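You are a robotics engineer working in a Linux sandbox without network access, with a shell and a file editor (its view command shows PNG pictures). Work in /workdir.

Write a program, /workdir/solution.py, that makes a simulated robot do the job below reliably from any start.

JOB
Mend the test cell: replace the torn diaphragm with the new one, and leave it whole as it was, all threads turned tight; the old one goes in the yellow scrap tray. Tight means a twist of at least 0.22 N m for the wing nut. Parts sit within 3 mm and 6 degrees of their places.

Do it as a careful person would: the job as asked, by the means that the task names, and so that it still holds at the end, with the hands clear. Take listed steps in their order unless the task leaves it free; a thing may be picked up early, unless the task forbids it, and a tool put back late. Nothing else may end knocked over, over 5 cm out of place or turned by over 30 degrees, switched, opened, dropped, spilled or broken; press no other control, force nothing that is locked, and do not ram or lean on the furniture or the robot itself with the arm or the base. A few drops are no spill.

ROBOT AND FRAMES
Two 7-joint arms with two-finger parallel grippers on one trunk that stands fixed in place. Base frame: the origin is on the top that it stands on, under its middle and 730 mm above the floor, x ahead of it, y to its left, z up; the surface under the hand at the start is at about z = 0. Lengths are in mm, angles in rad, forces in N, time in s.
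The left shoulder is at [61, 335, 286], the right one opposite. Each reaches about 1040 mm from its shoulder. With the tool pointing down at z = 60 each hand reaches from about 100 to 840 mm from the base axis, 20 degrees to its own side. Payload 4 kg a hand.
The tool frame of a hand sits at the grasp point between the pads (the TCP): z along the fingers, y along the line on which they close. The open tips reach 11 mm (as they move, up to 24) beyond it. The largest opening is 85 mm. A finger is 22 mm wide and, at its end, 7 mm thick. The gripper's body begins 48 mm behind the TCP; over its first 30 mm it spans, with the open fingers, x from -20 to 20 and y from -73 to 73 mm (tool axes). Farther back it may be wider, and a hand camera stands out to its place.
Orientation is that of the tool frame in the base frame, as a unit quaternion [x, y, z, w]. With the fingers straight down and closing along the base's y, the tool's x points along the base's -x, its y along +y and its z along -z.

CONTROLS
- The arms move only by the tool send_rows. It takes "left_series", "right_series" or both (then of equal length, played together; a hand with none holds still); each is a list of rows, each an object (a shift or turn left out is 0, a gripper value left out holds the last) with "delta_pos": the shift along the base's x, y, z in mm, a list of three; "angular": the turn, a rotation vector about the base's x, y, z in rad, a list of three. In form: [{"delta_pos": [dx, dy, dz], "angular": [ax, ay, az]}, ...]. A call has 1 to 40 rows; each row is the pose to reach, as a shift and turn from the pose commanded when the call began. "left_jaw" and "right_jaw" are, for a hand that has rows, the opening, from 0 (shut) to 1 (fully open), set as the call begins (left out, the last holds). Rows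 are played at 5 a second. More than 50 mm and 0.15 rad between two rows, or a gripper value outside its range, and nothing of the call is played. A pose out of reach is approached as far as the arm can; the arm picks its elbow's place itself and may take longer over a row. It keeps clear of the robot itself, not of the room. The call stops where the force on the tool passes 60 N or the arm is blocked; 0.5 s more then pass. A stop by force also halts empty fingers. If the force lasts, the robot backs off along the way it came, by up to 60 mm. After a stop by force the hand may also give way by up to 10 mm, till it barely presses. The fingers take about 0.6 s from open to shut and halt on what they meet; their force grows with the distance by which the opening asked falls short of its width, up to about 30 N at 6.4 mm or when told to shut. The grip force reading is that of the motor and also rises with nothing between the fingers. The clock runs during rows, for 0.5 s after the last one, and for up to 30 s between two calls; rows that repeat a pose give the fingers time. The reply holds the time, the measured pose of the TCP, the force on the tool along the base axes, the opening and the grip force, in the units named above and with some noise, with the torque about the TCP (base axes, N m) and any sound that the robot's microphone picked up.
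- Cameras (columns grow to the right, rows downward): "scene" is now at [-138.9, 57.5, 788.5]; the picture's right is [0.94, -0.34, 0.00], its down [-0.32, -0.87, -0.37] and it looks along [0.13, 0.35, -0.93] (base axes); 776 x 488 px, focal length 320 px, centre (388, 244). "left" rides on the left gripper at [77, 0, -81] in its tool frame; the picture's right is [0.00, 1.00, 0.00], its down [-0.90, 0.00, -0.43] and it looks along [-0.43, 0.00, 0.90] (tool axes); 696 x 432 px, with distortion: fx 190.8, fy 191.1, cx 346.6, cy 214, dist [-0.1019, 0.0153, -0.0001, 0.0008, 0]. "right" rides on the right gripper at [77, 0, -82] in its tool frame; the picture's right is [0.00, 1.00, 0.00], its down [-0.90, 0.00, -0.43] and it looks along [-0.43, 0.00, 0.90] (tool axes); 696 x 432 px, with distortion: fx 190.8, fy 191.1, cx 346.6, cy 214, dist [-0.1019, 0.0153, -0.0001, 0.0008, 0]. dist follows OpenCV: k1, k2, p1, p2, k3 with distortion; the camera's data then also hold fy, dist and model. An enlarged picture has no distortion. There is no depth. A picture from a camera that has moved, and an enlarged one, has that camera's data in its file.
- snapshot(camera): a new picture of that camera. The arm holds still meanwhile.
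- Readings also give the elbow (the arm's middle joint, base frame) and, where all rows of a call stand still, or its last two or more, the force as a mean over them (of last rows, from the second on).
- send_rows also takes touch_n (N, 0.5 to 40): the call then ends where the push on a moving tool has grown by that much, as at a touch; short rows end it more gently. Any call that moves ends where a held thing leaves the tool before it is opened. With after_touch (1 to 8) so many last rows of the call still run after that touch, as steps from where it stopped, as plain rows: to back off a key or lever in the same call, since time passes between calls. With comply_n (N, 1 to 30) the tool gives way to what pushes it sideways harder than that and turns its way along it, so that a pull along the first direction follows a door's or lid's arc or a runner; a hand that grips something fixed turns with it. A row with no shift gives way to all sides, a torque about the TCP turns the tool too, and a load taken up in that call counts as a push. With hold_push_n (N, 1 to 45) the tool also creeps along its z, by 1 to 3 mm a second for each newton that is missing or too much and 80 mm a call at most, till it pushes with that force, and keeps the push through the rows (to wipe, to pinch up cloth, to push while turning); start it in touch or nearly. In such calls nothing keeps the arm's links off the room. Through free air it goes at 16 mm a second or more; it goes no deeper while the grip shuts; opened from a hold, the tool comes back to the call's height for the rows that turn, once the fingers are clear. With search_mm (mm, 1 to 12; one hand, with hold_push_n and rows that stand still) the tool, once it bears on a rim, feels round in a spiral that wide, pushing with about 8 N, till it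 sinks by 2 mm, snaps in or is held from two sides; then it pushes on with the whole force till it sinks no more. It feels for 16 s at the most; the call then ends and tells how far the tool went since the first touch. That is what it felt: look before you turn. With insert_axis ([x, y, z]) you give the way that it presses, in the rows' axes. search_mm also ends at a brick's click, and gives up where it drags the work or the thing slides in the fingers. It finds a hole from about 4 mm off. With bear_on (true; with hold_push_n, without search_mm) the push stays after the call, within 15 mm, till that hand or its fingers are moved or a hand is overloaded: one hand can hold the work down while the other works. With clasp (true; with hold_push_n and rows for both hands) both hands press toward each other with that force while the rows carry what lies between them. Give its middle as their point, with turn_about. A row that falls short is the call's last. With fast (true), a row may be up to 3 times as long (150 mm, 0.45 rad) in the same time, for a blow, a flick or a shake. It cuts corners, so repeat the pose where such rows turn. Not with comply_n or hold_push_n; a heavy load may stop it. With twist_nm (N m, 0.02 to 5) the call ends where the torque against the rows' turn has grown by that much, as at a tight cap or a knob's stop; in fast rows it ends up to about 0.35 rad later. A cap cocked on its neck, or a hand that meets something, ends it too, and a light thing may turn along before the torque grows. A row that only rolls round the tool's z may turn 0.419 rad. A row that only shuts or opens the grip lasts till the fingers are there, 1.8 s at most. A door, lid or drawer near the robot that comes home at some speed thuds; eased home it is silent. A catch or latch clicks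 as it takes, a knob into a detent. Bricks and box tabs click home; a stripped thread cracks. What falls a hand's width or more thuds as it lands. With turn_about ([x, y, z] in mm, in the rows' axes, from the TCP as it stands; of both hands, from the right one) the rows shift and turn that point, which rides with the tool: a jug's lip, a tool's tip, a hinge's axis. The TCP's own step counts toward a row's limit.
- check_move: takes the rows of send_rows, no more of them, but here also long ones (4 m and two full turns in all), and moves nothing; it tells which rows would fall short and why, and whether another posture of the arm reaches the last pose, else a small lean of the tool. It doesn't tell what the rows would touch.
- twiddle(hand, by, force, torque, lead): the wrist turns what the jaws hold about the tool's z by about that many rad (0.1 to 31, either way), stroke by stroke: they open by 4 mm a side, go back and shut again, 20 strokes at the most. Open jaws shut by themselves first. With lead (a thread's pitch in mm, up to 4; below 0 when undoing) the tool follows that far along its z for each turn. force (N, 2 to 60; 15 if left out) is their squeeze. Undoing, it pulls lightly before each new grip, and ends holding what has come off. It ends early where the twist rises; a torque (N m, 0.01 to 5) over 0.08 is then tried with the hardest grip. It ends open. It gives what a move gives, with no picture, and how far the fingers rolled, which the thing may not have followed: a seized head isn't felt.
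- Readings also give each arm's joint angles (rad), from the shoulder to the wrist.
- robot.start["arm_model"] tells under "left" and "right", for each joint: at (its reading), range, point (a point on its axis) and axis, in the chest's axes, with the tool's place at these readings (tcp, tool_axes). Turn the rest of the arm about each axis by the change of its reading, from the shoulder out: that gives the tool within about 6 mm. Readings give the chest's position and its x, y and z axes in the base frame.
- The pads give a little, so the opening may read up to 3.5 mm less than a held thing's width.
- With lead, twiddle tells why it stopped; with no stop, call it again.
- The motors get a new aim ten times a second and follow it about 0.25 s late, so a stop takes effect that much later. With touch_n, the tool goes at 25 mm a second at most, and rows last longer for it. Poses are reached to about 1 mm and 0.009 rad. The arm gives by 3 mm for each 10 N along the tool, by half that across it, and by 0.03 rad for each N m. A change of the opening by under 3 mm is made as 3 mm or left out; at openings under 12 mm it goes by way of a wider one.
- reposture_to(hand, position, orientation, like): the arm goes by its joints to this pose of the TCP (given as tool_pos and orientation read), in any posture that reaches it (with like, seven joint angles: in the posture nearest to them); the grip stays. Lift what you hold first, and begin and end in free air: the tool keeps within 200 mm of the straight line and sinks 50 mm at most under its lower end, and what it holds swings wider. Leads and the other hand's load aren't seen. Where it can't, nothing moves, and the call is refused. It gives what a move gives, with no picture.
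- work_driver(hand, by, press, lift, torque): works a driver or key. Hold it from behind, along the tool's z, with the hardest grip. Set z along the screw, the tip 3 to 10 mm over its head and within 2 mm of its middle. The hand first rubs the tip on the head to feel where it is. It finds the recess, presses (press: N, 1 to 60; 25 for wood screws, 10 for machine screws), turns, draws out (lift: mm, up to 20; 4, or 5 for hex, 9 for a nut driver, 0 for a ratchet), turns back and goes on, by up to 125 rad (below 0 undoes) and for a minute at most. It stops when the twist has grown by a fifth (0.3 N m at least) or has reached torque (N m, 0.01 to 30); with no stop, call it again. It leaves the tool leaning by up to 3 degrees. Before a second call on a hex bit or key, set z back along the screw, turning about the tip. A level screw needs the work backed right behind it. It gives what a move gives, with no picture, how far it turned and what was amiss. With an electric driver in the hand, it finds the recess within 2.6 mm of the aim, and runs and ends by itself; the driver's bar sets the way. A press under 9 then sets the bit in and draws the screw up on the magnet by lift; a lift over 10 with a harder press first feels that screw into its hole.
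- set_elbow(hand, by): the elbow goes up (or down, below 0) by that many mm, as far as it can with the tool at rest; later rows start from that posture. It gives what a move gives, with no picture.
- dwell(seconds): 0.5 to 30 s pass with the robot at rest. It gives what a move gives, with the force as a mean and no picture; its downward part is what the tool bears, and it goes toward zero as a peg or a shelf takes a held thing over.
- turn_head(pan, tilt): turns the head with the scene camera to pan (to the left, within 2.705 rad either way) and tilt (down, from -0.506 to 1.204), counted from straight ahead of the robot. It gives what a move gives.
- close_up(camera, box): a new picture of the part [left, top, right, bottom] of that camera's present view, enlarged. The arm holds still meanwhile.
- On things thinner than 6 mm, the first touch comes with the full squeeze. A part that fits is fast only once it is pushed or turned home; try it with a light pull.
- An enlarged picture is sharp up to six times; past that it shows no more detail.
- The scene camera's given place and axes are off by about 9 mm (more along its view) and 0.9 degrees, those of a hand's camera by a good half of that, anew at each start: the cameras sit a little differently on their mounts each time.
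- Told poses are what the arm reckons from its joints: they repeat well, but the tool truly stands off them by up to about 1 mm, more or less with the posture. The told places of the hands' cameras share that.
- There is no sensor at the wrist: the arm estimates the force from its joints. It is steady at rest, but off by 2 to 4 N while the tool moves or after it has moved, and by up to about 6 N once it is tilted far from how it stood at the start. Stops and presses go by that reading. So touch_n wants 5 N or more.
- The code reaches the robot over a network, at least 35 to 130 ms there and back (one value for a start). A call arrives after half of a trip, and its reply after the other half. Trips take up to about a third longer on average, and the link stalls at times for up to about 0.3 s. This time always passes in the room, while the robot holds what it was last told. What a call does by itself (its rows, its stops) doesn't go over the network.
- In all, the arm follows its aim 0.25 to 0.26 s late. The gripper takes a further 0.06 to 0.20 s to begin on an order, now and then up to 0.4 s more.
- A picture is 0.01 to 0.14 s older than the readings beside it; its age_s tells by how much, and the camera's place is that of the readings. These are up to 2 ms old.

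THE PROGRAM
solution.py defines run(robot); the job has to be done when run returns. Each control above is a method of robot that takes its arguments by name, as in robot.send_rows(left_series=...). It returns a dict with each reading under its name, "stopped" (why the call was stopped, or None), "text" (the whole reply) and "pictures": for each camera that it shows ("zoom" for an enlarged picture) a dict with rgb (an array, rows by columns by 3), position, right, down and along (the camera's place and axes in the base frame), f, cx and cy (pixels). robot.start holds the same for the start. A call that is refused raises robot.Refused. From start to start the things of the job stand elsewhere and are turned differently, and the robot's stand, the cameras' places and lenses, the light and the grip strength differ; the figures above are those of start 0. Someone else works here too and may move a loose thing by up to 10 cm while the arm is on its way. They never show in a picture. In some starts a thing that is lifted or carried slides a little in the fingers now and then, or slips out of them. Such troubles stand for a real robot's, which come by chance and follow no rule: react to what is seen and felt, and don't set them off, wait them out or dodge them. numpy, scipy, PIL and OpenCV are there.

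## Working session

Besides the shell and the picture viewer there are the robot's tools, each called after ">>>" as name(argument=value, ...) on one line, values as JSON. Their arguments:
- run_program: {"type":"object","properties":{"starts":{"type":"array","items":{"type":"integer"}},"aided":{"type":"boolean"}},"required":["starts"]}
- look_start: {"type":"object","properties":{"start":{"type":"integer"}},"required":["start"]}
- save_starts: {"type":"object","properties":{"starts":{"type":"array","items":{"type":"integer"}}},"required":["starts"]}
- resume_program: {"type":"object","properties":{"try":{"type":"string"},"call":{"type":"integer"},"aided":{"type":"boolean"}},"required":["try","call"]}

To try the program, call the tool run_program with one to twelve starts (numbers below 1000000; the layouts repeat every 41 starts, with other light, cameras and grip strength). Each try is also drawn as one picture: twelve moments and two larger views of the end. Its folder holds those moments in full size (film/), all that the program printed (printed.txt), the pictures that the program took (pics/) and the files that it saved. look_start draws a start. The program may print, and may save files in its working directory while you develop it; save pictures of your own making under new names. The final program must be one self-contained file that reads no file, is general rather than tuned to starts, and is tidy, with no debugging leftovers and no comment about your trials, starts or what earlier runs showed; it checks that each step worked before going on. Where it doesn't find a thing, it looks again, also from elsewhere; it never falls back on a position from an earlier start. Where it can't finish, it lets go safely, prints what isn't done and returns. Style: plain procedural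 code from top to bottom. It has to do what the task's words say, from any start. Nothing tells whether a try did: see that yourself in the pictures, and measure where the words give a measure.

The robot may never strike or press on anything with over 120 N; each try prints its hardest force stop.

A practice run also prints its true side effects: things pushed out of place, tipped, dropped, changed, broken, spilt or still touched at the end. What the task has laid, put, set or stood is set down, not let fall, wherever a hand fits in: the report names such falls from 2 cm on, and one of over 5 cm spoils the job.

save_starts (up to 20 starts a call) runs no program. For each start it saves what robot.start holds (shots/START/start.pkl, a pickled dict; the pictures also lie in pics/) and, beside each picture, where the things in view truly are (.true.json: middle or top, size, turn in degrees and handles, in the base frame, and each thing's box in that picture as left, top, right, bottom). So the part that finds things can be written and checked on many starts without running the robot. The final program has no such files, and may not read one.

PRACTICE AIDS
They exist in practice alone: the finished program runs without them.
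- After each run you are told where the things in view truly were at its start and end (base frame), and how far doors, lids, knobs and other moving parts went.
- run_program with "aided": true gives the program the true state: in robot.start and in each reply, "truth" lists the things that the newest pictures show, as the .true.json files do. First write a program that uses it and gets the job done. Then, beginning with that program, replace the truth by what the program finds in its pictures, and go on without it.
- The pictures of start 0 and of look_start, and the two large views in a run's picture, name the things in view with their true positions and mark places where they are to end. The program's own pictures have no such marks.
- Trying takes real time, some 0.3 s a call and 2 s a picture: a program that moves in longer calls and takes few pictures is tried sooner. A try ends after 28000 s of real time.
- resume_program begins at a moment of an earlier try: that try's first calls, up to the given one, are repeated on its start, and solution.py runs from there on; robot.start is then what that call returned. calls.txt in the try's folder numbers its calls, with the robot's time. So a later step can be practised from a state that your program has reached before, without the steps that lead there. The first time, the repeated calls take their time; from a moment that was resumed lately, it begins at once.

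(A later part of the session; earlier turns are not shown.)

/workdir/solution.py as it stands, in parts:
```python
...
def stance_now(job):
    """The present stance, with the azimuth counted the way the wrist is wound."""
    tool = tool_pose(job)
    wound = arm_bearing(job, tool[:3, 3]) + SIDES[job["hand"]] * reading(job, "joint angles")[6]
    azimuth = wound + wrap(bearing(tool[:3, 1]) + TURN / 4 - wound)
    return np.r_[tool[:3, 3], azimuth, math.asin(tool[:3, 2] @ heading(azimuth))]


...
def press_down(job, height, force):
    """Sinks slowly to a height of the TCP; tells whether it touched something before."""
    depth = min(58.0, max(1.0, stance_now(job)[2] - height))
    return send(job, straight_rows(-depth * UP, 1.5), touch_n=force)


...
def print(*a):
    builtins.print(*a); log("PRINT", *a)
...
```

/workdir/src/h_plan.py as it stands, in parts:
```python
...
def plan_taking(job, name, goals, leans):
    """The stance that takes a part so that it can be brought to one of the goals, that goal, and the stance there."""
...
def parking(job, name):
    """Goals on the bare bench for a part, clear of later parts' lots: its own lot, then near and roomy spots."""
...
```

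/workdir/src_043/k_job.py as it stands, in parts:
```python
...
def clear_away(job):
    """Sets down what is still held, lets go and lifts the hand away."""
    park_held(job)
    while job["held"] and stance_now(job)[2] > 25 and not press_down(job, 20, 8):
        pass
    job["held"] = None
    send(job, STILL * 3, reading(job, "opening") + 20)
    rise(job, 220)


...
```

```bash
cd /workdir; dev/build.sh; cat src/j_nuts.py src/g_survey.py src/c_parts.py
```

```text
1774 solution.py
# ----------------------------------------------------------- the wing nuts

STUD_TIP = 68.0
ROLL_OPENING = 48
PRIED = 8.65
AMPLE_TWIST = 0.36
SPRING_BACK = 12 * DEG


def plan_stroke(job, name):
    """The middle of half a turn of azimuths that the hand can roll through over a nut's stud, with some to spare."""
    place = apply(seat_of(job, name), PARTS[name]["grip"] * UP)
    maps, points = skyline(job, name), hand_points(ROLL_OPENING)
    for spare, turn in itertools.product((0.3, 0.1), sorted(range(-120, 50, 8), key=lambda degrees: abs(degrees + 24))):
        middle = np.r_[place, arm_bearing(job, place) + SIDES[job["hand"]] * turn * DEG, 0]
        over = at_height(middle, CLEAR)
        ends = middle + (0, 0, 13, QUARTER + spare, 0), middle - (0, 0, 0, QUARTER + 0.22, 0)
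        way = [over, middle, *ends, middle, over]
        if passable(job, maps, points, way) and reachable(job, way):
            return middle[3]
    raise Trouble(f"the hand can't turn the {name}")


def grip_wings(job, name, azimuth):
    """Rolls the open jaws to an azimuth round a nut on its stud and shuts them; tells whether they hold its wings."""
    goal = grip_stance(job, name, azimuth, 0)
    if reading(job, "opening") < ROLL_OPENING - 4:
        send(job, STILL * 2, ROLL_OPENING)
    send(job, rolling_rows(azimuth - stance_now(job)[3]))
    keep_elbow_up(job)
    if not (arrived(job, goal, 1.8) or glide(job, goal) or glide(job, goal)):
        raise Trouble(f"the hand can't roll over the {name}")
    send(job, STILL * 2, 0)
    return 5 < reading(job, "opening") < 10


def leave_stud(job, name):
    """Rolls the hand to the middle of its stroke and lifts it."""
    if not job["held"]:
        send(job, STILL * 2, ROLL_OPENING)
    stance = np.r_[stance_now(job)[:3], job["strokes"][name], 0]
    rise(job, stance[2] + 8 * bool(job["held"]))
    send(job, rolling_rows(stance[3] - stance_now(job)[3]))
    rise(job, hover(job, name, stance)[2])


def view_nut(job, name):
    """Looks from above how a nut stands on its stud; gives the angle by which it has turned back since it was left."""
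    thing = job["things"][name]
    left = thing["pose"]
    if not on_cell(job, stance_now(job)):
        over_cell(job, name)
    over = hover(job, name, grip_stance(job, name, job["strokes"][name], 0))
    for turn in (0, -0.6, 0.6, 0):
        if travel(job, over + (0, 0, 0, turn, 0), ROLL_OPENING) and locate(job, name, 3):
            thing["pose"][:2, 3] = left[:2, 3]
            return wrap(yaw_of(thing["pose"]) - yaw_of(left) - 60 * DEG, TURN / 2) + 60 * DEG
    raise Trouble(f"the {name} isn't seen on its stud")


def reach_nut(job, name):
    """Comes down round a nut on its stud and grips its wings."""
    middle = job["strokes"][name]
    for _ in range(4):
        view_nut(job, name)
        stance = grip_stance(job, name, middle, 0)
        over = hover(job, name, stance)
        if (arrived(job, over) or glide(job, over)) and feel_down(job, stance, (30, 20, 0)):
            if grip_wings(job, name, middle + wrap(yaw_of(job["things"][name]["pose"]) - middle, TURN / 2)):
                return
        leave_stud(job, name)
    raise Trouble(f"the {name} can't be gripped on its stud")


def regrip(job, name, roll):
    """Lets a nut's wings go and takes them again half a turn from there."""
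    if not grip_wings(job, name, stance_now(job)[3] + roll):
        leave_stud(job, name)
        reach_nut(job, name)


def turn_nut(job, name, angle, sink=0.0, **options):
    """Rolls the gripped nut along its thread; tells whether the roll was stopped."""
    thing, before = job["things"][name], stance_now(job)[3]
    stopped = send(job, rolling_rows(angle, PITCH * angle / TURN - sink), **options)
    turned = stance_now(job)[3] - before
    thing["pose"] = standing(thing["pose"][:3, 3] + PITCH * turned / TURN * UP, before + turned)
    return stopped or abs(turned - angle) > 0.1


def comes_off(job):
    """Pulls lightly on the gripped nut; tells whether it follows, and else takes the pull back."""
    before = stance_now(job)[2]
    send(job, straight_rows(5 * UP))
    if stance_now(job)[2] > before + 1.3:
        return True
    send(job, straight_rows(-5 * UP))
    return False


def unscrew(job, name):
    """Turns a nut off its stud and lifts it."""
    reach_nut(job, name)
    thing = job["things"][name]
    for _ in range(24):
        turn_nut(job, name, max(job["strokes"][name] + QUARTER - stance_now(job)[3], 0.05))
        in_hand = inverse(tool_pose(job)) @ thing["pose"]
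        if thing["pose"][2, 3] > STUD_TIP - 2.5 and reading(job, "opening") > 5 and comes_off(job):
            thing["pose"] = tool_pose(job) @ in_hand
            note_grip(job, name)
            leave_stud(job, name)
            return
        regrip(job, name, -TURN / 2)
    raise Trouble(f"the {name} doesn't come off")


def on_stud(job, name):
    pose = shifted(seat_of(job, name), (STUD_TIP - PARTS[name]["seat"]) * UP)
    return [{"pose": pose, "entry": 1, "slack": SNUG, "azimuths": [job["strokes"][name]]}]


def start_thread(job, name):
    """Sets a nut on its stud and turns it till a pull shows that the thread has taken."""
    for _ in range(6):
        if (job["held"] or pick(job, name, on_stud)) and bring(job, name, on_stud):
            held, job["held"] = job["held"], None
            job["things"][name]["pose"] = on_stud(job, name)[0]["pose"]
            turn_nut(job, name, -QUARTER, sink=1.0, twist_nm=0.5)
            if not comes_off(job):
                return
            job["held"] = held
            leave_stud(job, name)
        park_held(job)
    raise Trouble(f"the {name} doesn't take the thread")


def feels_tight(job, name):
    """Turns the gripped nut on in small steps while the twist grows; tells whether it then was ample.

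    The twist is what the reading drops by as the jaws let go."""
    for _ in range(8):
        twist = reading(job, "ft_torque")[2]
        if twist > 0.6 or reading(job, "opening") > PRIED:
            send(job, STILL * 3, ROLL_OPENING)
            if twist - reading(job, "ft_torque")[2] > AMPLE_TWIST:
                return True
            regrip(job, name, 0)
        if stance_now(job)[3] < job["strokes"][name] - QUARTER - 0.1:
            break
        turn_nut(job, name, -0.1)
    return False


def run_down(job, name, height=0.0):
    """Turns the gripped nut down till it is tight or its foot is at a height, and lets it go."""
    thing, low = job["things"][name], job["strokes"][name] - QUARTER
    for _ in range(36):
        angle = (height - thing["pose"][2, 3]) / PITCH * TURN
        if angle > -0.1:
            break
        if stance_now(job)[3] < low + 0.08:
            regrip(job, name, TURN / 2)
        stopped = turn_nut(job, name, max(low - stance_now(job)[3], angle), twist_nm=0.45)
        if (stopped or reading(job, "opening") > PRIED) and feels_tight(job, name):
            break
    else:
        raise Trouble(f"the {name} doesn't come tight")
    leave_stud(job, name)
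    if thing["pose"][2, 3] > PARTS[name]["seat"] + 2.2:
        raise Trouble(f"the {name} binds before it is home")
# -------------------------------------------------------------- the survey

HIGH = 350.0
GOOD_FIT = 0.25


def stand_aside(job, hand, place):
    """Lifts the hand that isn't needed and swings it away from a place."""
    job["hand"] = hand
    rise(job, HIGH + 50)
    base, start = job["bases"][hand], stance_now(job)
    first, radius = arm_bearing(job, start), apart(start, base)
    swing = arm_bearing(job, place) - SIDES[hand] * 120 * DEG - first
    if swing * SIDES[hand] < 0:
        way = [np.r_[base + (radius + (500 - radius) * share) * heading(first + swing * share) + start[2] * UP,
                     start[3] + swing * share, 0] for share in np.linspace(0, 1, int(abs(swing) / 0.07) + 2)[1:]]
        send(job, rows_through(job, way[:40]))


def fit_cell(view, poses, reach, step):
    """The closed cell's seeming pose near one of some poses, and how well it matches.

    Its height is left free, since the camera's told place may be off along its view."""
    poses = [shifted(pose, height * UP) for pose in poses for height in np.arange(-24, 25, 2.5 * step)]
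    rough = search(view, CLOSED_CELL, poses, [], grid(reach, step), step, count=4, gap=6)
    return best_fit(view, CLOSED_CELL, rough, [], [4, 4, 8, 0.01, 0.01, 0.05], (step, 2, 1.5, 1, 0.7, 0.5), gap=3)


def cell_seen_from_above(job, guess):
    """Takes the better placed hand high over a guess; gives the cell's pose if it is there."""
    place = guess[:3, 3]
    idle, hand = sorted(SIDES, key=lambda name: -abs(apart(place, job["bases"][name]) - 480))
    job["hand"] = hand
    rise(job, HIGH)
    stand_aside(job, idle, place)
    job["hand"] = hand
    yaw = easy_azimuth(job, place) + wrap(yaw_of(guess) - easy_azimuth(job, place), TURN / 2)
    stance = np.r_[place[:2], HIGH, yaw, 0]
    if not (reachable(job, [stance]) and travel(job, stance, 85)):
        return None
    take_view(job)
    poses = [standing(place, yaw + turn) for turn in np.arange(-15, 16, 3) * DEG]
    pose, quality = fit_cell(take_view(job, place + 40 * UP, 170), poses, 60, 4)
    return standing(pose[:3, 3] * (1, 1, 0), yaw_of(pose)) if quality > GOOD_FIT else None


def find_cell(job):
    pictures = job["robot"].start["pictures"]
    pan, tilt = job["readings"]["head pan, tilt"]
    for look in (None, (pan + 0.5, tilt), (pan - 0.5, tilt), (0.0, 0.9), (-pan, tilt)):
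        if look:
            order(job, "turn_head", pan=float(np.clip(look[0], -2.7, 2.7)), tilt=min(look[1], 1.2))
            pictures = order(job, "snapshot", camera="scene")["pictures"]
        for score, guess in cell_candidates(view_of(pictures["scene"]), 3):
            pose = cell_seen_from_above(job, guess) if score > 0.45 else None
            if pose is not None:
                return pose
    raise Trouble("the test cell was not found")


def measure_cell(job, guess):
    """Views the closed cell from several sides; gives its pose and wide views of the bench round it."""
    place = guess[:3, 3]
    yaw = easy_azimuth(job, place) + wrap(yaw_of(guess) - easy_azimuth(job, place))
    swing_elbow_out(job)
    wide, close, guesses = [], [], []
    for along, height, roll in ((0, 240, 60), (60, 240, 0), (-60, 240, 0), (-20, 150, 0), (0, 150, -70),
                                (0, 150, -135), (0, 240, -135)):
        stance = np.r_[place + along * heading(yaw) + height * UP, yaw + SIDES[job["hand"]] * roll * DEG, 0]
        if reachable(job, [stance]) and travel(job, stance):
            wide.append(take_view(job))
            close.append(take_view(job, place + 40 * UP, 115))
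            guesses.append(fit_cell(close[-1], [guess], 36, 2)[0])
    if len(close) < 3:
        raise Trouble("the hand can't view the cell from enough sides")
    pose, job["mount"], quality = calibrate(close, CLOSED_CELL, guesses)
    if quality < GOOD_FIT:
        raise Trouble("the cell doesn't look as it should")
    for view in wide:
        view["pose"] = view["told"] @ job["mount"]
    return pose, wide


def columns(job):
    """The robot's own uprights, as (foot, radius)."""
    return [(base, 50) for base in job["bases"].values()] + [(np.zeros(3), 62)]


def map_ground(job):
    """Notes how high the unknown things may be that stand where the bench wasn't seen bare."""
    places = job["places"]
    known = sum(footprint(places, thing["solids"][:1], thing["pose"]) for thing in job["things"].values())
    unknown = (~job["bare"] & (cv2.dilate(known, disc(14)) == 0)).astype(np.uint8)
    unknown = cv2.morphologyEx(unknown, cv2.MORPH_OPEN, disc(4))
    depth = cv2.distanceTransform(unknown, cv2.DIST_L2, 5) * MAP_STEP
    job["ground"] = unknown * np.minimum(12 + 2.5 * depth, 280).astype(np.float32)
    for foot, radius in columns(job):
        job["ground"][np.linalg.norm(places - foot, axis=2) < radius - 10] = 160


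def lookouts(job, place):
    """Takes the hand to one high stance after the other, from over a place outward, and yields the view from each."""
    visited = []
    for spot, turn in itertools.product(place * (1, 1, 0) + sorted(grid(240, 40), key=np.linalg.norm), (0, -60, 60)):
        if len(visited) < 9 and all(apart(spot, other) > 85 for other in visited):
            azimuth = easy_azimuth(job, spot) + SIDES[job["hand"]] * turn * DEG
            stance = np.r_[spot - 50 * heading(azimuth) + LOOKOUT * UP, azimuth, 0]
            way = [at_height(stance_now(job), max(CLEAR, stance_now(job)[2])), stance]
            if (passable(job, [job["ground"]] * 2, hand_points(85), way) and reachable(job, way)
                    and rise(job, CLEAR) and travel(job, stance, None if job["held"] else 85)):
                visited.append(spot)
                yield take_view(job)


def find_by_colour(job, name, views, place):
    """Notes where the tray or the new diaphragm stands, from views at hand or else from the lookouts."""
    solids, *look = (TRAY, 24, is_yellow, (130, 110)) if name == "tray" else (DIAPHRAGM, 3, is_red, (55, 55))
    for some in itertools.chain([views], ([view] for view in lookouts(job, place))):
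        found = [patch for view in some for patch in patches(view, job["places"], *look)]
        if found:
            pose = min(found, key=lambda patch: patch[0])[1]
            job["things"][name] = dict(PARTS.get(name, {}), solids=solids, pose=pose)
            return
    raise Trouble(f"the {name} was not found")


def seat_of(job, name):
    return job["things"]["cell"]["pose"] @ standing((NUTS.get(name, 0), 0, PARTS[name]["seat"]))


def survey(job):
    """Finds the cell, the bare bench, the tray and the new diaphragm."""
    cell, views = measure_cell(job, find_cell(job))
    job["things"]["cell"] = {"solids": OPEN_CELL, "pose": cell}
    for name in list(NUTS) + STACK + ["torn diaphragm"]:
        job["things"][name] = dict(PARTS[name], pose=seat_of(job, name))
    job["places"] = (cell[:3, 3] + grid(420, MAP_STEP)).reshape(421, 421, 3)
    job["bare"] = sum(bare_bench(view, job["places"], cell, columns(job)) for view in views) > 0
    map_ground(job)
    for name in ("tray", "new diaphragm"):
        find_by_colour(job, name, views, cell[:3, 3])
    map_ground(job)
# ------------------------------------------------------------------- parts

STUD_X = 68.1
PITCH = 1.25
HEXAGON = [5.5 * heading(i * TURN / 6) for i in range(6)]
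WING = [(7.1, 11.3), (18.75, 17.5), (18.75, 28), (-18.75, 28), (-18.75, 17.5), (-7.1, 11.3)]

PLATE = block(-105.8, 105.8, -45.4, 45.4, 0, 5.4)
BODY = block(-83.1, 83.1, -36.1, 36.1, 5.4, 41.9)
BOLTS = [prism([p + (x, y, 5.4) for p in HEXAGON], [p + (x, y, 10.8) for p in HEXAGON])
         for x in (-96, 96) for y in (-33.8, 33.8)]
STUDS = [lathe([(0, 42), (4, 42), (4, 68), (3, 69), (0, 69)], x) for x in (-STUD_X, STUD_X)]
COVER = [block(-83, 83, -29, 29, 0, 8), lathe([(0, 8), (22, 8), (22, 35), (19, 38), (0, 38)])]
NUT = [lathe([(0, 0), (9.45, 0), (9.45, 10.3), (8.45, 11.3), (0, 11.3)]),
       prism([(x, -3.75, z) for x, z in WING], [(x, 3.75, z) for x, z in WING])]
CAP = [lathe([(0, 0), (11, 0), (11, 5), (16, 5), (16, 13), (13, 16), (0, 16)])]
SPRING = [coil(14.1, 1.7, [0, 0.65, 5.35, 6], [1.9, 1.9, 28.3, 28.3])]
PISTON = [lathe([(7.5, 0), (19, 0), (19, 6), (11, 6), (11, 26.2), (10.2, 27), (8.3, 27), (7.5, 26.2)])]
RING = [lathe([(21, 0), (28, 0), (28, 13), (27, 14), (22, 14), (21, 13)])]
DIAPHRAGM = [lathe([(0, 0), (27.5, 0), (27.5, 3), (20.9, 3), (19.4, 3), (7, 3), (7, 17.5), (5.5, 19), (0, 19)])]
TRAY = [block(-65, 65, -55, 55, 0, 4), block(-65, -62, -55, 55, 4, 28), block(62, 65, -55, 55, 4, 28),
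        block(-62, 62, -55, -52, 4, 28), block(-62, 62, 52, 55, 4, 28)]
TRAY_FLOOR = 4.0

# seat: the height of the foot in the cell; entry: how deep it goes in; grip: the TCP's height over the foot;
# opening: of the jaws before and after; width: where they take it; period: the turn after which it looks the same;
# tilts: at which it may lean or lie after a fall, in degrees about its x axis or, below nought, its y axis.
FIELDS = ("solids", "seat", "entry", "grip", "opening", "width", "period", "tilts")
PARTS = {name: dict(zip(FIELDS, values)) for name, *values in (
    ("first wing nut", NUT, 61, 8, 38, 36, 7.5, TURN / 2, (-60, 90, 108)),
    ("second wing nut", NUT, 61, 8, 38, 36, 7.5, TURN / 2, (-60, 90, 108)),
    ("cover", COVER, 53, 33, 39, 65, 44, TURN / 2, ()),
    ("spring cap", CAP, 70, 5, 29.5, 50, 32, 0, (18, 90, 180)),
    ("spring", SPRING, 45, 21, 35.5, 50, 32, TURN, (18, 90)),
    ("piston", PISTON, 39, 16, 39.5, 40, 22, 0, (18, 111, 180)),
    ("clamp ring", RING, 39, 3, 26, 72, 56, 0, (15, 90)),
    ("torn diaphragm", DIAPHRAGM, 36, 6, 31, 35, 14, 0, (15, 144)),
    ("new diaphragm", DIAPHRAGM, 36, 6, 31, 35, 14, 0, (15, 144)))}
ORDER = list(PARTS)
NUTS = {"first wing nut": -STUD_X, "second wing nut": STUD_X}
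STACK = ["cover", "spring cap", "spring", "piston", "clamp ring"]


def moved(solid, x, z):
    if solid["kind"] == "prism":
        return prism(*(solid["faces"] + (x, 0, z)))
    return lathe(solid["profile"] + (0, z), x)


OPEN_CELL = ([PLATE, block(-29, 29, -36.1, 36.1, 5.4, 38.9)] + BOLTS + STUDS
             + [block(29 * side, 83.1 * side, -36.1, 36.1, 5.4, 41.9) for side in (-1, 1)])
CLOSED_CELL = ([PLATE] + BOLTS + [BODY] + [moved(solid, 0, 53) for solid in COVER]
               + [moved(solid, x, 61) for x in (-STUD_X, STUD_X) for solid in NUT])
CELL_SHADES = [0.25] + [1.0] * 4 + [0.75, 1.0, 1.0] + [0.6, 0.18] * 2


def tip_of(opening):
    """How far the finger tips reach beyond the TCP."""
    return float(np.interp(opening, [0, 20, 40, 56, 72, 85], [24, 24, 22.6, 19.9, 16, 11]))


def fingers(opening):
    """The gripper as blocks in the tool frame."""
    tip, pad = tip_of(opening), opening / 2
    return [block(-x, x, side * (pad + inner), side * (pad + outer), tip - back, tip - front)
            for side in (-1, 1)
            for x, inner, outer, back, front in ((11.5, -0.3, 8, 38, -0.5), (8, 6, 16, 50, 6), (14, 6, 26, 75, 36))]


def hand_points(opening):
    """Points on the fingers, the palm, the camera and the wrist, in the tool frame."""
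    solids = fingers(opening) + [block(-20, 20, -45, 45, -78, -48), block(-38, 38, -45, 45, -130, -70),
                                 block(38, 100, -45, 45, -120, -70), block(-50, 50, -50, 50, -360, -130)]
    return np.concatenate([outline(solid, UP, 7)[0] for solid in solids] + [corners_of(solids)])


def part_points(solids):
    """Points on and in a part, in its own frame."""
    rim = np.concatenate([outline(solid, UP, 7)[0] if solid["kind"] == "prism" else solid["corners"]
                          for solid in solids])
    return np.concatenate([rim, rim * (0.5, 0.5, 1), rim * (1, 0, 1)])
```

```bash
cd /workdir; python3 -m pyflakes solution.py 2>&1 | head; grep -n -i -E "truth|open\(|pickle|debug|trial|start [0-9]|earlier|imwrite|\.save" solution.py; python3 - <<'E'
import ast,re
s=open('/workdir/solution.py').read(); t=ast.parse(s)
names=[n.name for n in t.body if isinstance(n,(ast.FunctionDef,ast.ClassDef))]+[x.id for n in t.body if isinstance(n,ast.Assign) for tg in n.targets for x in ast.walk(tg) if isinstance(x,ast.Name)]
print([n for n in names if len(re.findall(r'\b'+n+r'\b',s))<2])
E
```

```text
python3.13: No module named pyflakes
1210:        trial = dict(job, things={other: things[other] for other in ("cell", "tray", "new diaphragm", name)} | parked)
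1211:        plan = plan_taking(trial, name, parking(trial, name), [0.0] if name in NUTS else LEANS)
[]
```

```bash
cd /workdir; python3 - <<'E'
p='src/k_job.py'; s=open(p).read()
old='''    while job["held"] and stance_now(job)[2] > 25 and not press_down(job, 20, 8):
        pass
'''
new='''    for _ in range(8):
        if not job["held"] or stance_now(job)[2] < 25 or press_down(job, 20, 8):
            break
'''
assert old in s; open(p,'w').write(s.replace(old,new))
p='src/h_plan.py'; s=open(p).read()
s=s.replace("trial = dict(job","ahead = dict(job").replace("plan_taking(trial, name, parking(trial, name)","plan_taking(ahead, name, parking(ahead, name)")
open(p,'w').write(s)
E
grep -n "while " src/*.py; dev/build.sh debug; SLIP=0.02 MISS=0.1 timeout 550 python3 dev/mock.py 0 36 | tail -8 | cut -c1-200; grep -c -E "DEBUGERR|Traceback" /tmp/mk/log.txt; dev/build.sh; cp solution.py dev/solution_clean_053.py; cp -r src src_053; awk 'length>120' solution.py; tail -25 solution.py
```

```text
src/a_head.py:3:One arm does the job while the other stands aside.  Every part is found by
src/h_plan.py:117:    """The azimuths at which a part may be set on a goal, given its pose while the hand stands at azimuth nought."""
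src/j_nuts.py:138:    """Turns the gripped nut on in small steps while the twist grows; tells whether it then was ample.
src/k_job.py:79:        while steps:
1900 solution.py
The first wing nut has slipped out of the fingers.
The test cell is mended and the torn diaphragm lies in the tray.
0 476 107 3132 18.1
The spring has slipped out of the fingers.
The test cell is mended and the torn diaphragm lies in the tray.
36 495 78 3303 18.6
0
1775 solution.py
    job["held"] = None
    send(job, STILL * 3, reading(job, "opening") + 20)
    rise(job, 220)


def run(robot):
    start = robot.start
    job = {"robot": robot, "readings": dict(start), "hand": "right", "mount": np.eye(4), "things": {},
           "held": None, "lots": {},
           "bases": {hand: np.array([*start["arm_model"][hand]["point"][0][:2], 0.0]) for hand in SIDES}}
    steps = [("find the things", survey), ("open the cell", open_cell),
             ("put the torn diaphragm in the tray", scrap_torn), ("fit the new diaphragm", fit_new),
             ("put the cell together", close_cell), ("put the wing nuts on", fit_nuts),
             ("tighten the wing nuts", tighten_nuts)]
    try:
        while steps:
            steps[0][1](job)
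            steps.pop(0)
        print("The test cell is mended and the torn diaphragm lies in the tray.")
    except (Trouble, robot.Refused) as trouble:
        print(f"Stopped: {trouble}. Not done: {'; '.join(what for what, _ in steps)}.")
    try:
        clear_away(job)
    except (Trouble, robot.Refused) as trouble:
        print(f"The hand could not be cleared away: {trouble}.")
```

>>> run_program(starts=[291,295,298,302,305,309,313,316,319,322,325,327])

```text
start 291: the program ran to its end; ended at 1196 s after 706 calls; force stops 0; side effects: none; picture: runs/053_start291/film.png
truly, at the start (base frame, mm): new diaphragm middle [41.0, 211.0, 10.0], turned -75.0 degrees; clamp ring middle [156.0, 156.0, 46.0], turned -135.0 degrees; cell cover middle [156.0, 156.0, 72.0], turned -135.0 degrees; wing nut middle [204.0, 204.0, 75.0], turned -135.0 degrees; wing nut middle [107.0, 107.0, 75.0], turned -135.0 degrees; yellow scrap tray top [322.0, 279.0, 4.0], turned -135.0 degrees; leaflet middle [431.0, 50.0, 133.0], turned -143.0 degrees; hose plug middle [440.0, 669.0, 8.0], turned 122.0 degrees; hose plug middle [471.0, 638.0, 8.0], turned -19.0 degrees; air hose middle [388.0, 586.0, 3.0]; hose plug middle [511.0, 598.0, 8.0], turned 103.0 degrees; hose plug middle [542.0, 567.0, 8.0], turned -32.0 degrees; air hose middle [459.0, 516.0, 3.0]; scrap tray middle [322.0, 279.0, 14.0], turned -135.0 degrees
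truly, at the end (base frame, mm): cell cover middle [155.0, 156.0, 72.0], turned -135.0 degrees; wing nut middle [204.0, 204.0, 75.0], turned 111.0 degrees; wing nut middle [107.0, 107.0, 75.0], turned 27.0 degrees; torn diaphragm middle [323.0, 279.0, 14.0], turned -150.0 degrees; yellow scrap tray top [322.0, 280.0, 4.0], turned -135.0 degrees; scrap tray middle [322.0, 280.0, 14.0], turned -135.0 degrees; leaflet middle [431.0, 50.0, 133.0], turned -143.0 degrees; hose plug middle [440.0, 669.0, 8.0], turned 122.0 degrees; air hose middle [388.0, 586.0, 3.0]; hose plug middle [471.0, 638.0, 8.0], turned -19.0 degrees
The test cell is mended and the torn diaphragm lies in the tray.

start 295: the program ran to its end; ended at 1154 s after 665 calls; force stops 0; side effects: none; picture: runs/053_start295/film.png
truly, at the start (base frame, mm): new diaphragm middle [85.0, 103.0, 10.0], turned 98.0 degrees; clamp ring middle [226.0, 226.0, 46.0], turned -135.0 degrees; cell cover middle [226.0, 226.0, 72.0], turned -135.0 degrees; wing nut middle [274.0, 274.0, 75.0], turned -135.0 degrees; wing nut middle [178.0, 178.0, 75.0], turned -135.0 degrees; yellow scrap tray top [392.0, 350.0, 4.0], turned -135.0 degrees; leaflet middle [454.0, 57.0, 133.0], turned -138.0 degrees; scrap tray middle [392.0, 350.0, 14.0], turned -135.0 degrees; air hose middle [459.0, 657.0, 3.0]; air hose middle [530.0, 587.0, 3.0]; hose plug middle [542.0, 708.0, 8.0], turned -19.0 degrees; hose plug middle [581.0, 669.0, 8.0], turned 103.0 degrees; hose plug middle [511.0, 740.0, 8.0], turned 122.0 degrees; hose plug middle [612.0, 638.0, 8.0], turned -32.0 degrees
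truly, at the end (base frame, mm): new diaphragm middle [226.0, 227.0, 45.0], turned 98.0 degrees; cell cover middle [226.0, 226.0, 72.0], turned -135.0 degrees; wing nut middle [274.0, 274.0, 75.0], turned -80.0 degrees; wing nut middle [178.0, 178.0, 75.0], turned -113.0 degrees; torn diaphragm middle [385.0, 342.0, 14.0], turned -121.0 degrees; yellow scrap tray top [392.0, 350.0, 4.0], turned -135.0 degrees; scrap tray middle [392.0, 350.0, 14.0], turned -135.0 degrees; leaflet middle [454.0, 57.0, 133.0], turned -138.0 degrees
The test cell is mended and the torn diaphragm lies in the tray.

start 298: the program ran to its end; ended at 1169 s after 677 calls; force stops 0; side effects: none; picture: runs/053_start298/film.png
truly, at the start (base frame, mm): new diaphragm middle [132.0, 73.0, 10.0], turned -72.0 degrees; clamp ring middle [226.0, 226.0, 46.0], turned -135.0 degrees; cell cover middle [226.0, 226.0, 72.0], turned -135.0 degrees; wing nut middle [274.0, 274.0, 75.0], turned -135.0 degrees; wing nut middle [178.0, 178.0, 75.0], turned -135.0 degrees; yellow scrap tray top [392.0, 350.0, 4.0], turned -135.0 degrees; leaflet middle [479.0, 84.0, 133.0], turned -139.0 degrees; scrap tray middle [392.0, 350.0, 14.0], turned -135.0 degrees; air hose middle [530.0, 587.0, 3.0]; air hose middle [459.0, 657.0, 3.0]; hose plug middle [612.0, 638.0, 8.0], turned -32.0 degrees; hose plug middle [581.0, 669.0, 8.0], turned 103.0 degrees; hose plug middle [542.0, 708.0, 8.0], turned -19.0 degrees; hose plug middle [511.0, 740.0, 8.0], turned 122.0 degrees
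truly, at the end (base frame, mm): new diaphragm middle [227.0, 226.0, 45.0], turned -72.0 degrees; cell cover middle [227.0, 226.0, 72.0], turned -135.0 degrees; wing nut middle [274.0, 274.0, 75.0], turned -83.0 degrees; wing nut middle [178.0, 178.0, 75.0], turned 72.0 degrees; torn diaphragm middle [389.0, 335.0, 14.0], turned -119.0 degrees; yellow scrap tray top [392.0, 350.0, 4.0], turned -135.0 degrees; scrap tray middle [392.0, 350.0, 14.0], turned -135.0 degrees; leaflet middle [479.0, 84.0, 133.0], turned -139.0 degrees
The test cell is mended and the torn diaphragm lies in the tray.

start 302: the program ran to its end; ended at 705 s after 315 calls; force stops 0; side effects: none; picture: runs/053_start302/film.png
truly, at the start (base frame, mm): new diaphragm middle [68.0, 78.0, 10.0], turned -91.0 degrees; clamp ring middle [226.0, 226.0, 46.0], turned -135.0 degrees; cell cover middle [226.0, 226.0, 72.0], turned -135.0 degrees; wing nut middle [274.0, 274.0, 75.0], turned -135.0 degrees; wing nut middle [178.0, 178.0, 75.0], turned -135.0 degrees; yellow scrap tray top [392.0, 350.0, 4.0], turned -135.0 degrees; leaflet middle [510.0, 149.0, 133.0], turned -139.0 degrees; air hose middle [459.0, 657.0, 3.0]; air hose middle [530.0, 587.0, 3.0]; hose plug middle [511.0, 740.0, 8.0], turned 122.0 degrees; hose plug middle [542.0, 708.0, 8.0], turned -19.0 degrees; hose plug middle [581.0, 669.0, 8.0], turned 103.0 degrees; hose plug middle [612.0, 638.0, 8.0], turned -32.0 degrees; scrap tray middle [392.0, 350.0, 14.0], turned -135.0 degrees
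truly, at the end (base frame, mm): new diaphragm middle [68.0, 78.0, 10.0], turned -91.0 degrees; clamp ring middle [226.0, 226.0, 46.0], turned -134.0 degrees; cell cover middle [224.0, 223.0, 88.0], turned -126.0 degrees; wing nut middle [218.0, 120.0, 14.0], turned 150.0 degrees; wing nut middle [140.0, 106.0, 14.0], turned 45.0 degrees; yellow scrap tray top [392.0, 350.0, 4.0], turned -135.0 degrees; scrap tray middle [392.0, 350.0, 14.0], turned -135.0 degrees; leaflet middle [510.0, 149.0, 133.0], turned -139.0 degrees
The cover has slipped out of the fingers.
Stopped: the cover was not found within reach. Not done: open the cell; put the torn diaphragm in the tray; fit the new diaphragm; put the cell together; put the wing nuts on; tighten the wing nuts.

start 305: the program ran to its end; ended at 1156 s after 660 calls; force stops 0; side effects: none; picture: runs/053_start305/film.png
truly, at the start (base frame, mm): new diaphragm middle [46.0, 163.0, 10.0], turned 98.0 degrees; clamp ring middle [226.0, 226.0, 46.0], turned -135.0 degrees; cell cover middle [226.0, 226.0, 72.0], turned -135.0 degrees; wing nut middle [274.0, 274.0, 75.0], turned -135.0 degrees; wing nut middle [178.0, 178.0, 75.0], turned -135.0 degrees; yellow scrap tray top [324.0, 359.0, 4.0], turned -45.0 degrees; leaflet middle [416.0, 16.0, 133.0], turned -125.0 degrees; air hose middle [459.0, 657.0, 3.0]; air hose middle [530.0, 587.0, 3.0]; hose plug middle [511.0, 740.0, 8.0], turned 122.0 degrees; hose plug middle [542.0, 708.0, 8.0], turned -19.0 degrees; hose plug middle [581.0, 669.0, 8.0], turned 103.0 degrees; hose plug middle [612.0, 638.0, 8.0], turned -32.0 degrees; scrap tray middle [324.0, 359.0, 14.0], turned -45.0 degrees
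truly, at the end (base frame, mm): clamp ring middle [226.0, 226.0, 46.0], turned -135.0 degrees; cell cover middle [226.0, 226.0, 72.0], turned -135.0 degrees; wing nut middle [274.0, 274.0, 75.0], turned -82.0 degrees; wing nut middle [178.0, 178.0, 75.0], turned 55.0 degrees; torn diaphragm middle [324.0, 359.0, 14.0], turned -136.0 degrees; yellow scrap tray top [324.0, 360.0, 4.0], turned -45.0 degrees; scrap tray middle [324.0, 360.0, 14.0], turned -45.0 degrees; leaflet middle [416.0, 16.0, 133.0], turned -125.0 degrees
The test cell is mended and the torn diaphragm lies in the tray.

start 309: the program ran to its end; ended at 1144 s after 668 calls; force stops 0; side effects: none; picture: runs/053_start309/film.png
truly, at the start (base frame, mm): new diaphragm middle [60.0, 89.0, 10.0], turned -154.0 degrees; clamp ring middle [226.0, 226.0, 46.0], turned -135.0 degrees; cell cover middle [226.0, 226.0, 72.0], turned -135.0 degrees; wing nut middle [274.0, 274.0, 75.0], turned -135.0 degrees; wing nut middle [178.0, 178.0, 75.0], turned -135.0 degrees; yellow scrap tray top [392.0, 350.0, 4.0], turned -135.0 degrees; leaflet middle [478.0, 56.0, 133.0], turned -145.0 degrees; air hose middle [530.0, 587.0, 3.0]; scrap tray middle [392.0, 350.0, 14.0], turned -135.0 degrees; air hose middle [459.0, 657.0, 3.0]; hose plug middle [581.0, 669.0, 8.0], turned 103.0 degrees; hose plug middle [612.0, 638.0, 8.0], turned -32.0 degrees; hose plug middle [542.0, 708.0, 8.0], turned -19.0 degrees; hose plug middle [511.0, 740.0, 8.0], turned 122.0 degrees
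truly, at the end (base frame, mm): cell cover middle [226.0, 226.0, 72.0], turned -135.0 degrees; wing nut middle [274.0, 274.0, 75.0], turned -93.0 degrees; wing nut middle [178.0, 178.0, 75.0], turned 69.0 degrees; torn diaphragm middle [389.0, 335.0, 14.0], turned -134.0 degrees; yellow scrap tray top [393.0, 350.0, 4.0], turned -135.0 degrees; scrap tray middle [393.0, 350.0, 14.0], turned -135.0 degrees; leaflet middle [478.0, 56.0, 133.0], turned -145.0 degrees
The test cell is mended and the torn diaphragm lies in the tray.

start 313: the simulator could not run this start; take another

start 316: the program ran to its end; ended at 1233 s after 713 calls; force stops 0; side effects: none; picture: runs/053_start316/film.png
truly, at the start (base frame, mm): new diaphragm middle [31.0, 178.0, 10.0], turned 30.0 degrees; clamp ring middle [156.0, 156.0, 46.0], turned -135.0 degrees; cell cover middle [156.0, 156.0, 72.0], turned -135.0 degrees; wing nut middle [204.0, 204.0, 75.0], turned -135.0 degrees; wing nut middle [107.0, 107.0, 75.0], turned -135.0 degrees; yellow scrap tray top [322.0, 279.0, 4.0], turned -135.0 degrees; leaflet middle [367.0, 38.0, 133.0], turned -128.0 degrees; air hose middle [459.0, 516.0, 3.0]; air hose middle [388.0, 586.0, 3.0]; hose plug middle [511.0, 598.0, 8.0], turned 103.0 degrees; hose plug middle [471.0, 638.0, 8.0], turned -19.0 degrees; hose plug middle [542.0, 567.0, 8.0], turned -32.0 degrees; hose plug middle [440.0, 669.0, 8.0], turned 122.0 degrees; scrap tray middle [322.0, 279.0, 14.0], turned -135.0 degrees
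truly, at the end (base frame, mm): clamp ring middle [156.0, 156.0, 46.0], turned -120.0 degrees; cell cover middle [155.0, 155.0, 72.0], turned -135.0 degrees; wing nut middle [204.0, 204.0, 75.0], turned 105.0 degrees; wing nut middle [107.0, 107.0, 75.0], turned 72.0 degrees; torn diaphragm middle [323.0, 280.0, 14.0], turned -151.0 degrees; yellow scrap tray top [322.0, 279.0, 4.0], turned -135.0 degrees; scrap tray middle [322.0, 279.0, 14.0], turned -135.0 degrees; leaflet middle [367.0, 38.0, 133.0], turned -128.0 degrees; hose plug middle [440.0, 669.0, 8.0], turned 122.0 degrees
The test cell is mended and the torn diaphragm lies in the tray.

start 319: the program ran to its end; ended at 1158 s after 678 calls; force stops 0; side effects: none; picture: runs/053_start319/film.png
truly, at the start (base frame, mm): new diaphragm middle [77.0, 87.0, 10.0], turned -133.0 degrees; clamp ring middle [226.0, 226.0, 46.0], turned -135.0 degrees; cell cover middle [226.0, 226.0, 72.0], turned -135.0 degrees; wing nut middle [274.0, 274.0, 75.0], turned -135.0 degrees; wing nut middle [178.0, 178.0, 75.0], turned -135.0 degrees; yellow scrap tray top [392.0, 350.0, 4.0], turned -135.0 degrees; leaflet middle [474.0, 74.0, 133.0], turned -134.0 degrees; scrap tray middle [392.0, 350.0, 14.0], turned -135.0 degrees; air hose middle [530.0, 587.0, 3.0]; air hose middle [459.0, 657.0, 3.0]; hose plug middle [581.0, 669.0, 8.0], turned 103.0 degrees; hose plug middle [612.0, 638.0, 8.0], turned -32.0 degrees; hose plug middle [542.0, 708.0, 8.0], turned -19.0 degrees; hose plug middle [511.0, 740.0, 8.0], turned 122.0 degrees
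truly, at the end (base frame, mm): new diaphragm middle [226.0, 227.0, 45.0], turned -90.0 degrees; cell cover middle [226.0, 227.0, 72.0], turned -135.0 degrees; wing nut middle [274.0, 274.0, 75.0], turned -80.0 degrees; wing nut middle [178.0, 178.0, 75.0], turned 73.0 degrees; torn diaphragm middle [389.0, 336.0, 14.0], turned -120.0 degrees; yellow scrap tray top [392.0, 350.0, 4.0], turned -135.0 degrees; scrap tray middle [392.0, 350.0, 14.0], turned -135.0 degrees; leaflet middle [474.0, 74.0, 133.0], turned -134.0 degrees
The test cell is mended and the torn diaphragm lies in the tray.

start 322: the program ran to its end; ended at 1154 s after 697 calls; force stops 0; side effects: none; picture: runs/053_start322/film.png
truly, at the start (base frame, mm): new diaphragm middle [52.0, 167.0, 10.0], turned -95.0 degrees; clamp ring middle [191.0, 262.0, 46.0], turned -135.0 degrees; cell cover middle [191.0, 262.0, 72.0], turned -135.0 degrees; wing nut middle [239.0, 310.0, 75.0], turned -135.0 degrees; wing nut middle [143.0, 214.0, 75.0], turned -135.0 degrees; yellow scrap tray top [357.0, 385.0, 4.0], turned -135.0 degrees; leaflet middle [414.0, 57.0, 133.0], turned -137.0 degrees; scrap tray middle [357.0, 385.0, 14.0], turned -135.0 degrees; air hose middle [494.0, 622.0, 3.0]; air hose middle [424.0, 692.0, 3.0]; hose plug middle [546.0, 704.0, 8.0], turned 103.0 degrees; hose plug middle [577.0, 673.0, 8.0], turned -32.0 degrees; hose plug middle [506.0, 744.0, 8.0], turned -19.0 degrees; hose plug middle [475.0, 775.0, 8.0], turned 122.0 degrees
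truly, at the end (base frame, mm): new diaphragm middle [190.0, 262.0, 45.0], turned -111.0 degrees; cell cover middle [190.0, 262.0, 72.0], turned -135.0 degrees; wing nut middle [239.0, 310.0, 75.0], turned 90.0 degrees; wing nut middle [143.0, 214.0, 75.0], turned -159.0 degrees; torn diaphragm middle [357.0, 387.0, 14.0], turned -141.0 degrees; yellow scrap tray top [357.0, 385.0, 4.0], turned -135.0 degrees; scrap tray middle [357.0, 385.0, 14.0], turned -135.0 degrees; leaflet middle [414.0, 57.0, 133.0], turned -137.0 degrees
The test cell is mended and the torn diaphragm lies in the tray.

start 325: the program ran to its end; ended at 1118 s after 655 calls; force stops 0; side effects: none; picture: runs/053_start325/film.png
truly, at the start (base frame, mm): new diaphragm middle [43.0, 216.0, 10.0], turned 87.0 degrees; clamp ring middle [156.0, 226.0, 46.0], turned -135.0 degrees; cell cover middle [156.0, 226.0, 72.0], turned -135.0 degrees; wing nut middle [204.0, 274.0, 75.0], turned -135.0 degrees; wing nut middle [107.0, 178.0, 75.0], turned -135.0 degrees; yellow scrap tray top [322.0, 350.0, 4.0], turned -135.0 degrees; leaflet middle [351.0, 22.0, 133.0], turned -125.0 degrees; air hose middle [388.0, 657.0, 3.0]; air hose middle [459.0, 587.0, 3.0]; hose plug middle [471.0, 708.0, 8.0], turned -19.0 degrees; hose plug middle [511.0, 669.0, 8.0], turned 103.0 degrees; hose plug middle [440.0, 740.0, 8.0], turned 122.0 degrees; hose plug middle [542.0, 638.0, 8.0], turned -32.0 degrees; scrap tray middle [322.0, 350.0, 14.0], turned -135.0 degrees
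truly, at the end (base frame, mm): cell cover middle [155.0, 226.0, 72.0], turned -135.0 degrees; wing nut middle [204.0, 274.0, 75.0], turned 107.0 degrees; wing nut middle [107.0, 178.0, 75.0], turned 83.0 degrees; torn diaphragm middle [324.0, 350.0, 14.0], turned -150.0 degrees; yellow scrap tray top [322.0, 351.0, 4.0], turned -135.0 degrees; scrap tray middle [322.0, 351.0, 14.0], turned -135.0 degrees; leaflet middle [351.0, 22.0, 133.0], turned -125.0 degrees
The test cell is mended and the torn diaphragm lies in the tray.

start 327: the program ran to its end; ended at 1166 s after 659 calls; force stops 0; side effects: none; picture: runs/053_start327/film.png
truly, at the start (base frame, mm): new diaphragm middle [4.0, 154.0, 10.0], turned 36.0 degrees; clamp ring middle [156.0, 226.0, 46.0], turned -135.0 degrees; cell cover middle [156.0, 226.0, 72.0], turned -135.0 degrees; wing nut middle [204.0, 274.0, 75.0], turned -135.0 degrees; wing nut middle [107.0, 178.0, 75.0], turned -135.0 degrees; yellow scrap tray top [322.0, 350.0, 4.0], turned -135.0 degrees; leaflet middle [383.0, 110.0, 133.0], turned -126.0 degrees; air hose middle [459.0, 587.0, 3.0]; air hose middle [388.0, 657.0, 3.0]; scrap tray middle [322.0, 350.0, 14.0], turned -135.0 degrees; hose plug middle [511.0, 669.0, 8.0], turned 103.0 degrees; hose plug middle [471.0, 708.0, 8.0], turned -19.0 degrees; hose plug middle [542.0, 638.0, 8.0], turned -32.0 degrees; hose plug middle [440.0, 740.0, 8.0], turned 122.0 degrees
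truly, at the end (base frame, mm): new diaphragm middle [156.0, 227.0, 45.0], turned 21.0 degrees; cell cover middle [156.0, 225.0, 72.0], turned -135.0 degrees; wing nut middle [204.0, 274.0, 75.0], turned -88.0 degrees; wing nut middle [107.0, 178.0, 75.0], turned 65.0 degrees; torn diaphragm middle [323.0, 351.0, 14.0], turned -150.0 degrees; yellow scrap tray top [322.0, 350.0, 4.0], turned -135.0 degrees; scrap tray middle [322.0, 350.0, 14.0], turned -135.0 degrees; leaflet middle [383.0, 110.0, 133.0], turned -126.0 degrees; hose plug middle [440.0, 740.0, 8.0], turned 122.0 degrees; air hose middle [388.0, 657.0, 3.0]
The test cell is mended and the torn diaphragm lies in the tray.
```

View /workdir/runs/053_start302/film.png

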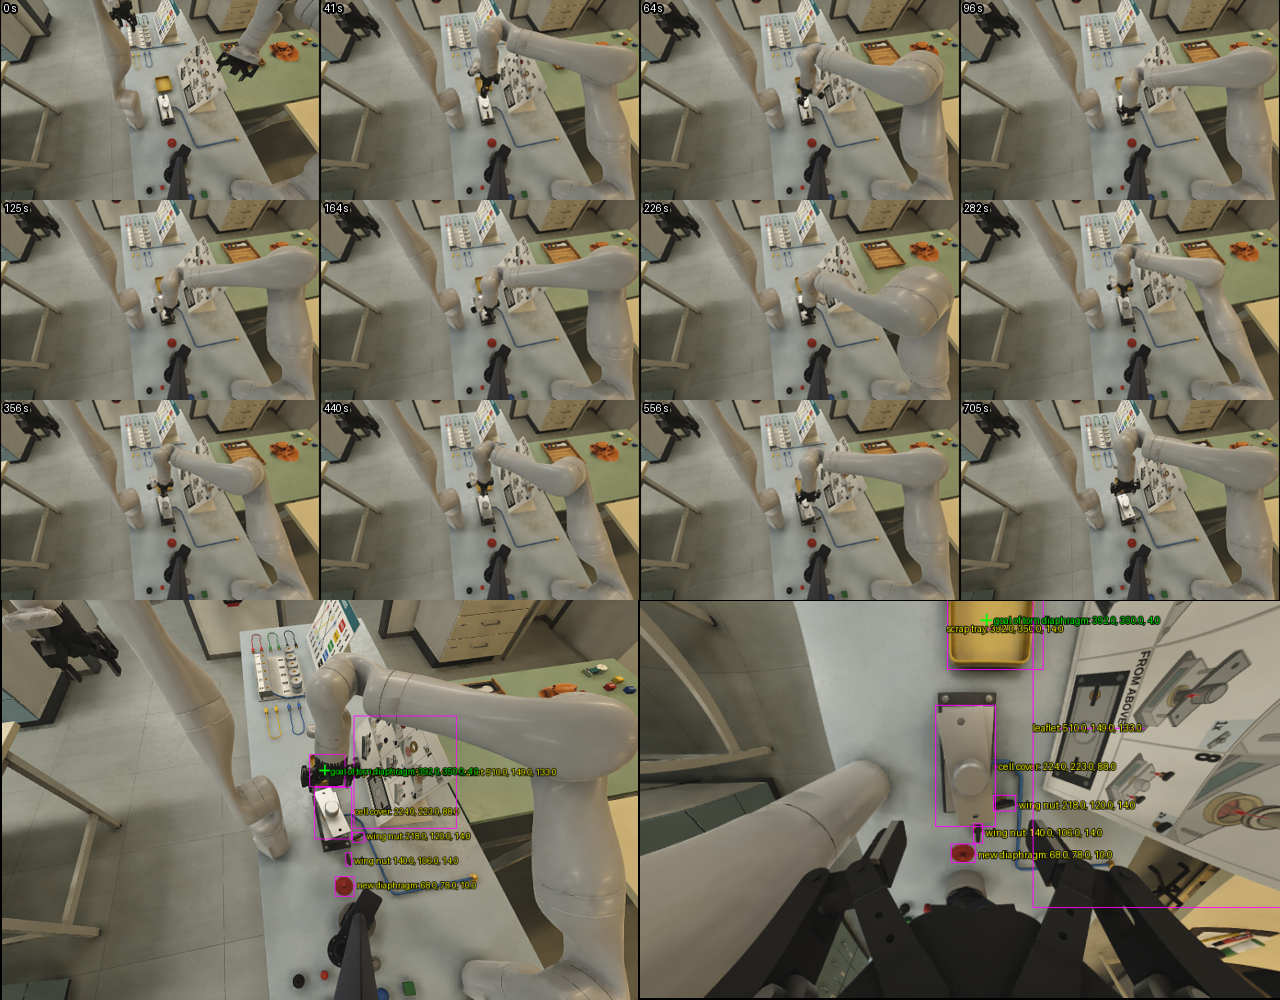

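```bash
cd /workdir; ls runs/053_start302 runs/053_start302/pics | tr '\n' ' '; echo; sed -n '225,320p' runs/053_start302/calls.txt | cut -c1-220; cat dev/zs.py
```

```text
runs/053_start302: calls.txt film film.png pics printed.txt solution.py  runs/053_start302/pics: 000_left.json 000_left.png 000_right.json 000_right.png 000_scene.json 000_scene.png 009_right.json 009_right.png 010_zoom.json 010_zoom.png 015_right.json 015_right.png 016_zoom.json 016_zoom.png 020_right.json 020_right.png 021_zoom.json 021_zoom.png 025_right.json 025_right.png 026_zoom.json 026_zoom.png 029_right.json 029_right.png 030_zoom.json 030_zoom.png 034_right.json 034_right.png 035_zoom.json 035_zoom.png 039_right.json 039_right.png 040_zoom.json 040_zoom.png 044_right.json 044_right.png 045_zoom.json 045_zoom.png 067_zoom.json 067_zoom.png 142_zoom.json 142_zoom.png 149_zoom.json 149_zoom.png 156_zoom.json 156_zoom.png 164_zoom.json 164_zoom.png 238_zoom.json 238_zoom.png 246_zoom.json 246_zoom.png 253_zoom.json 253_zoom.png 263_zoom.json 263_zoom.png 268_zoom.json 268_zoom.png 275_right.json 275_right.png 276_zoom.json 276_zoom.png 280_right.json 280_right.png 281_zoom.json 281_zoom.png 285_zoom.json 285_zoom.png 290_right.json 290_right.png 291_zoom.json 291_zoom.png 296_zoom.json 296_zoom.png 300_right.json 300_right.png 301_zoom.json 301_zoom.png 305_zoom.json 305_zoom.png 309_right.json 309_right.png 310_zoom.json 310_zoom.png 315_zoom.json 315_zoom.png 320_right.json 320_right.png 321_zoom.json 321_zoom.png 326_zoom.json 326_zoom.png 330_right.json 330_right.png 331_zoom.json 331_zoom.png 336_zoom.json 336_zoom.png 340_right.json 340_right.png 341_zoom.json 341_zoom.png 346_zoom.json 346_zoom.png 350_right.json 350_right.png 351_zoom.json 351_zoom.png 357_zoom.json 357_zoom.png 
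225 470.2 s close_up
226 472.8 s send_rows
227 473.8 s send_rows
228 475.2 s send_rows
229 476.8 s send_rows
230 476.9 s close_up
231 478.5 s send_rows
232 478.6 s check_move
233 479.2 s send_rows
234 479.3 s check_move
235 480.1 s send_rows
236 482.5 s send_rows
237 482.6 s snapshot
238 482.9 s close_up
239 500.0 s check_move
240 502.4 s send_rows
241 502.5 s snapshot
242 502.8 s close_up
243 522.9 s check_move
244 523.0 s check_move
245 525.3 s send_rows
246 525.4 s close_up
247 526.4 s check_move
248 528.0 s send_rows
249 530.2 s send_rows
250 530.2 s snapshot
251 530.5 s close_up
252 553.2 s check_move
253 553.4 s check_move
254 555.6 s send_rows
255 555.7 s close_up
256 556.6 s check_move
257 557.4 s send_rows
258 558.6 s send_rows
259 558.7 s snapshot
260 559.0 s close_up
261 579.2 s check_move
262 579.3 s check_move
263 580.8 s send_rows
264 580.9 s close_up
265 581.8 s check_move
266 582.6 s send_rows
267 583.8 s send_rows
268 583.9 s snapshot
269 584.2 s close_up
270 603.9 s check_move
271 604.0 s check_move
272 605.2 s send_rows
273 605.3 s close_up
274 607.0 s check_move
275 607.1 s check_move
276 607.9 s send_rows
277 609.5 s send_rows
278 609.6 s snapshot
279 609.9 s close_up
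280 624.6 s check_move
281 624.7 s check_move
282 626.3 s send_rows
283 627.5 s send_rows
284 627.6 s close_up
285 629.0 s check_move
286 629.8 s send_rows
287 630.9 s send_rows
288 631.0 s snapshot
289 631.3 s close_up
290 647.5 s check_move
291 647.6 s check_move
292 649.8 s send_rows
293 649.9 s close_up
294 651.4 s check_move
295 652.2 s send_rows
296 654.4 s send_rows
297 654.5 s snapshot
298 654.8 s close_up
299 671.2 s check_move
300 671.4 s check_move
301 674.2 s send_rows
302 675.5 s send_rows
303 675.6 s close_up
304 677.3 s check_move
305 678.1 s send_rows
306 679.8 s send_rows
307 679.9 s snapshot
308 680.3 s close_up
309 697.7 s check_move
310 697.8 s check_move
311 699.4 s send_rows
312 700.6 s send_rows
313 700.7 s close_up
314 703.8 s send_rows
315 704.8 s send_rows
"""zs.py rundir:from:to ... : one row of pictures each"""
import sys,glob,re,cv2,numpy as np
rows=[]
for a in sys.argv[1:]:
    d,lo,hi=a.split(':'); ims=[]
    for p in sorted(glob.glob('/workdir/runs/%s/pics/*.png'%d),key=lambda p:int(re.findall(r'/(\d+)_[a-z]+\.png',p)[0])):
        n=int(re.findall(r'/(\d+)_[a-z]+\.png',p)[0])
        if int(lo)<=n<=int(hi):
            im=cv2.imread(p); h,w=im.shape[:2]; im=cv2.resize(im[:,(w-h)//2:(w+h)//2] if w>h else im,(200,200),interpolation=cv2.INTER_AREA)
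            cv2.putText(im,'%s #%d'%(d[9:],n),(4,16),0,0.5,(0,255,255),2); ims.append(im)
    for i in range(0,len(ims),9):
        r=ims[i:i+9]; rows.append(np.hstack(r+[np.zeros((200,200,3),np.uint8)]*(9-len(r))))
cv2.imwrite('/workdir/pics/m.png',np.vstack(rows))
```

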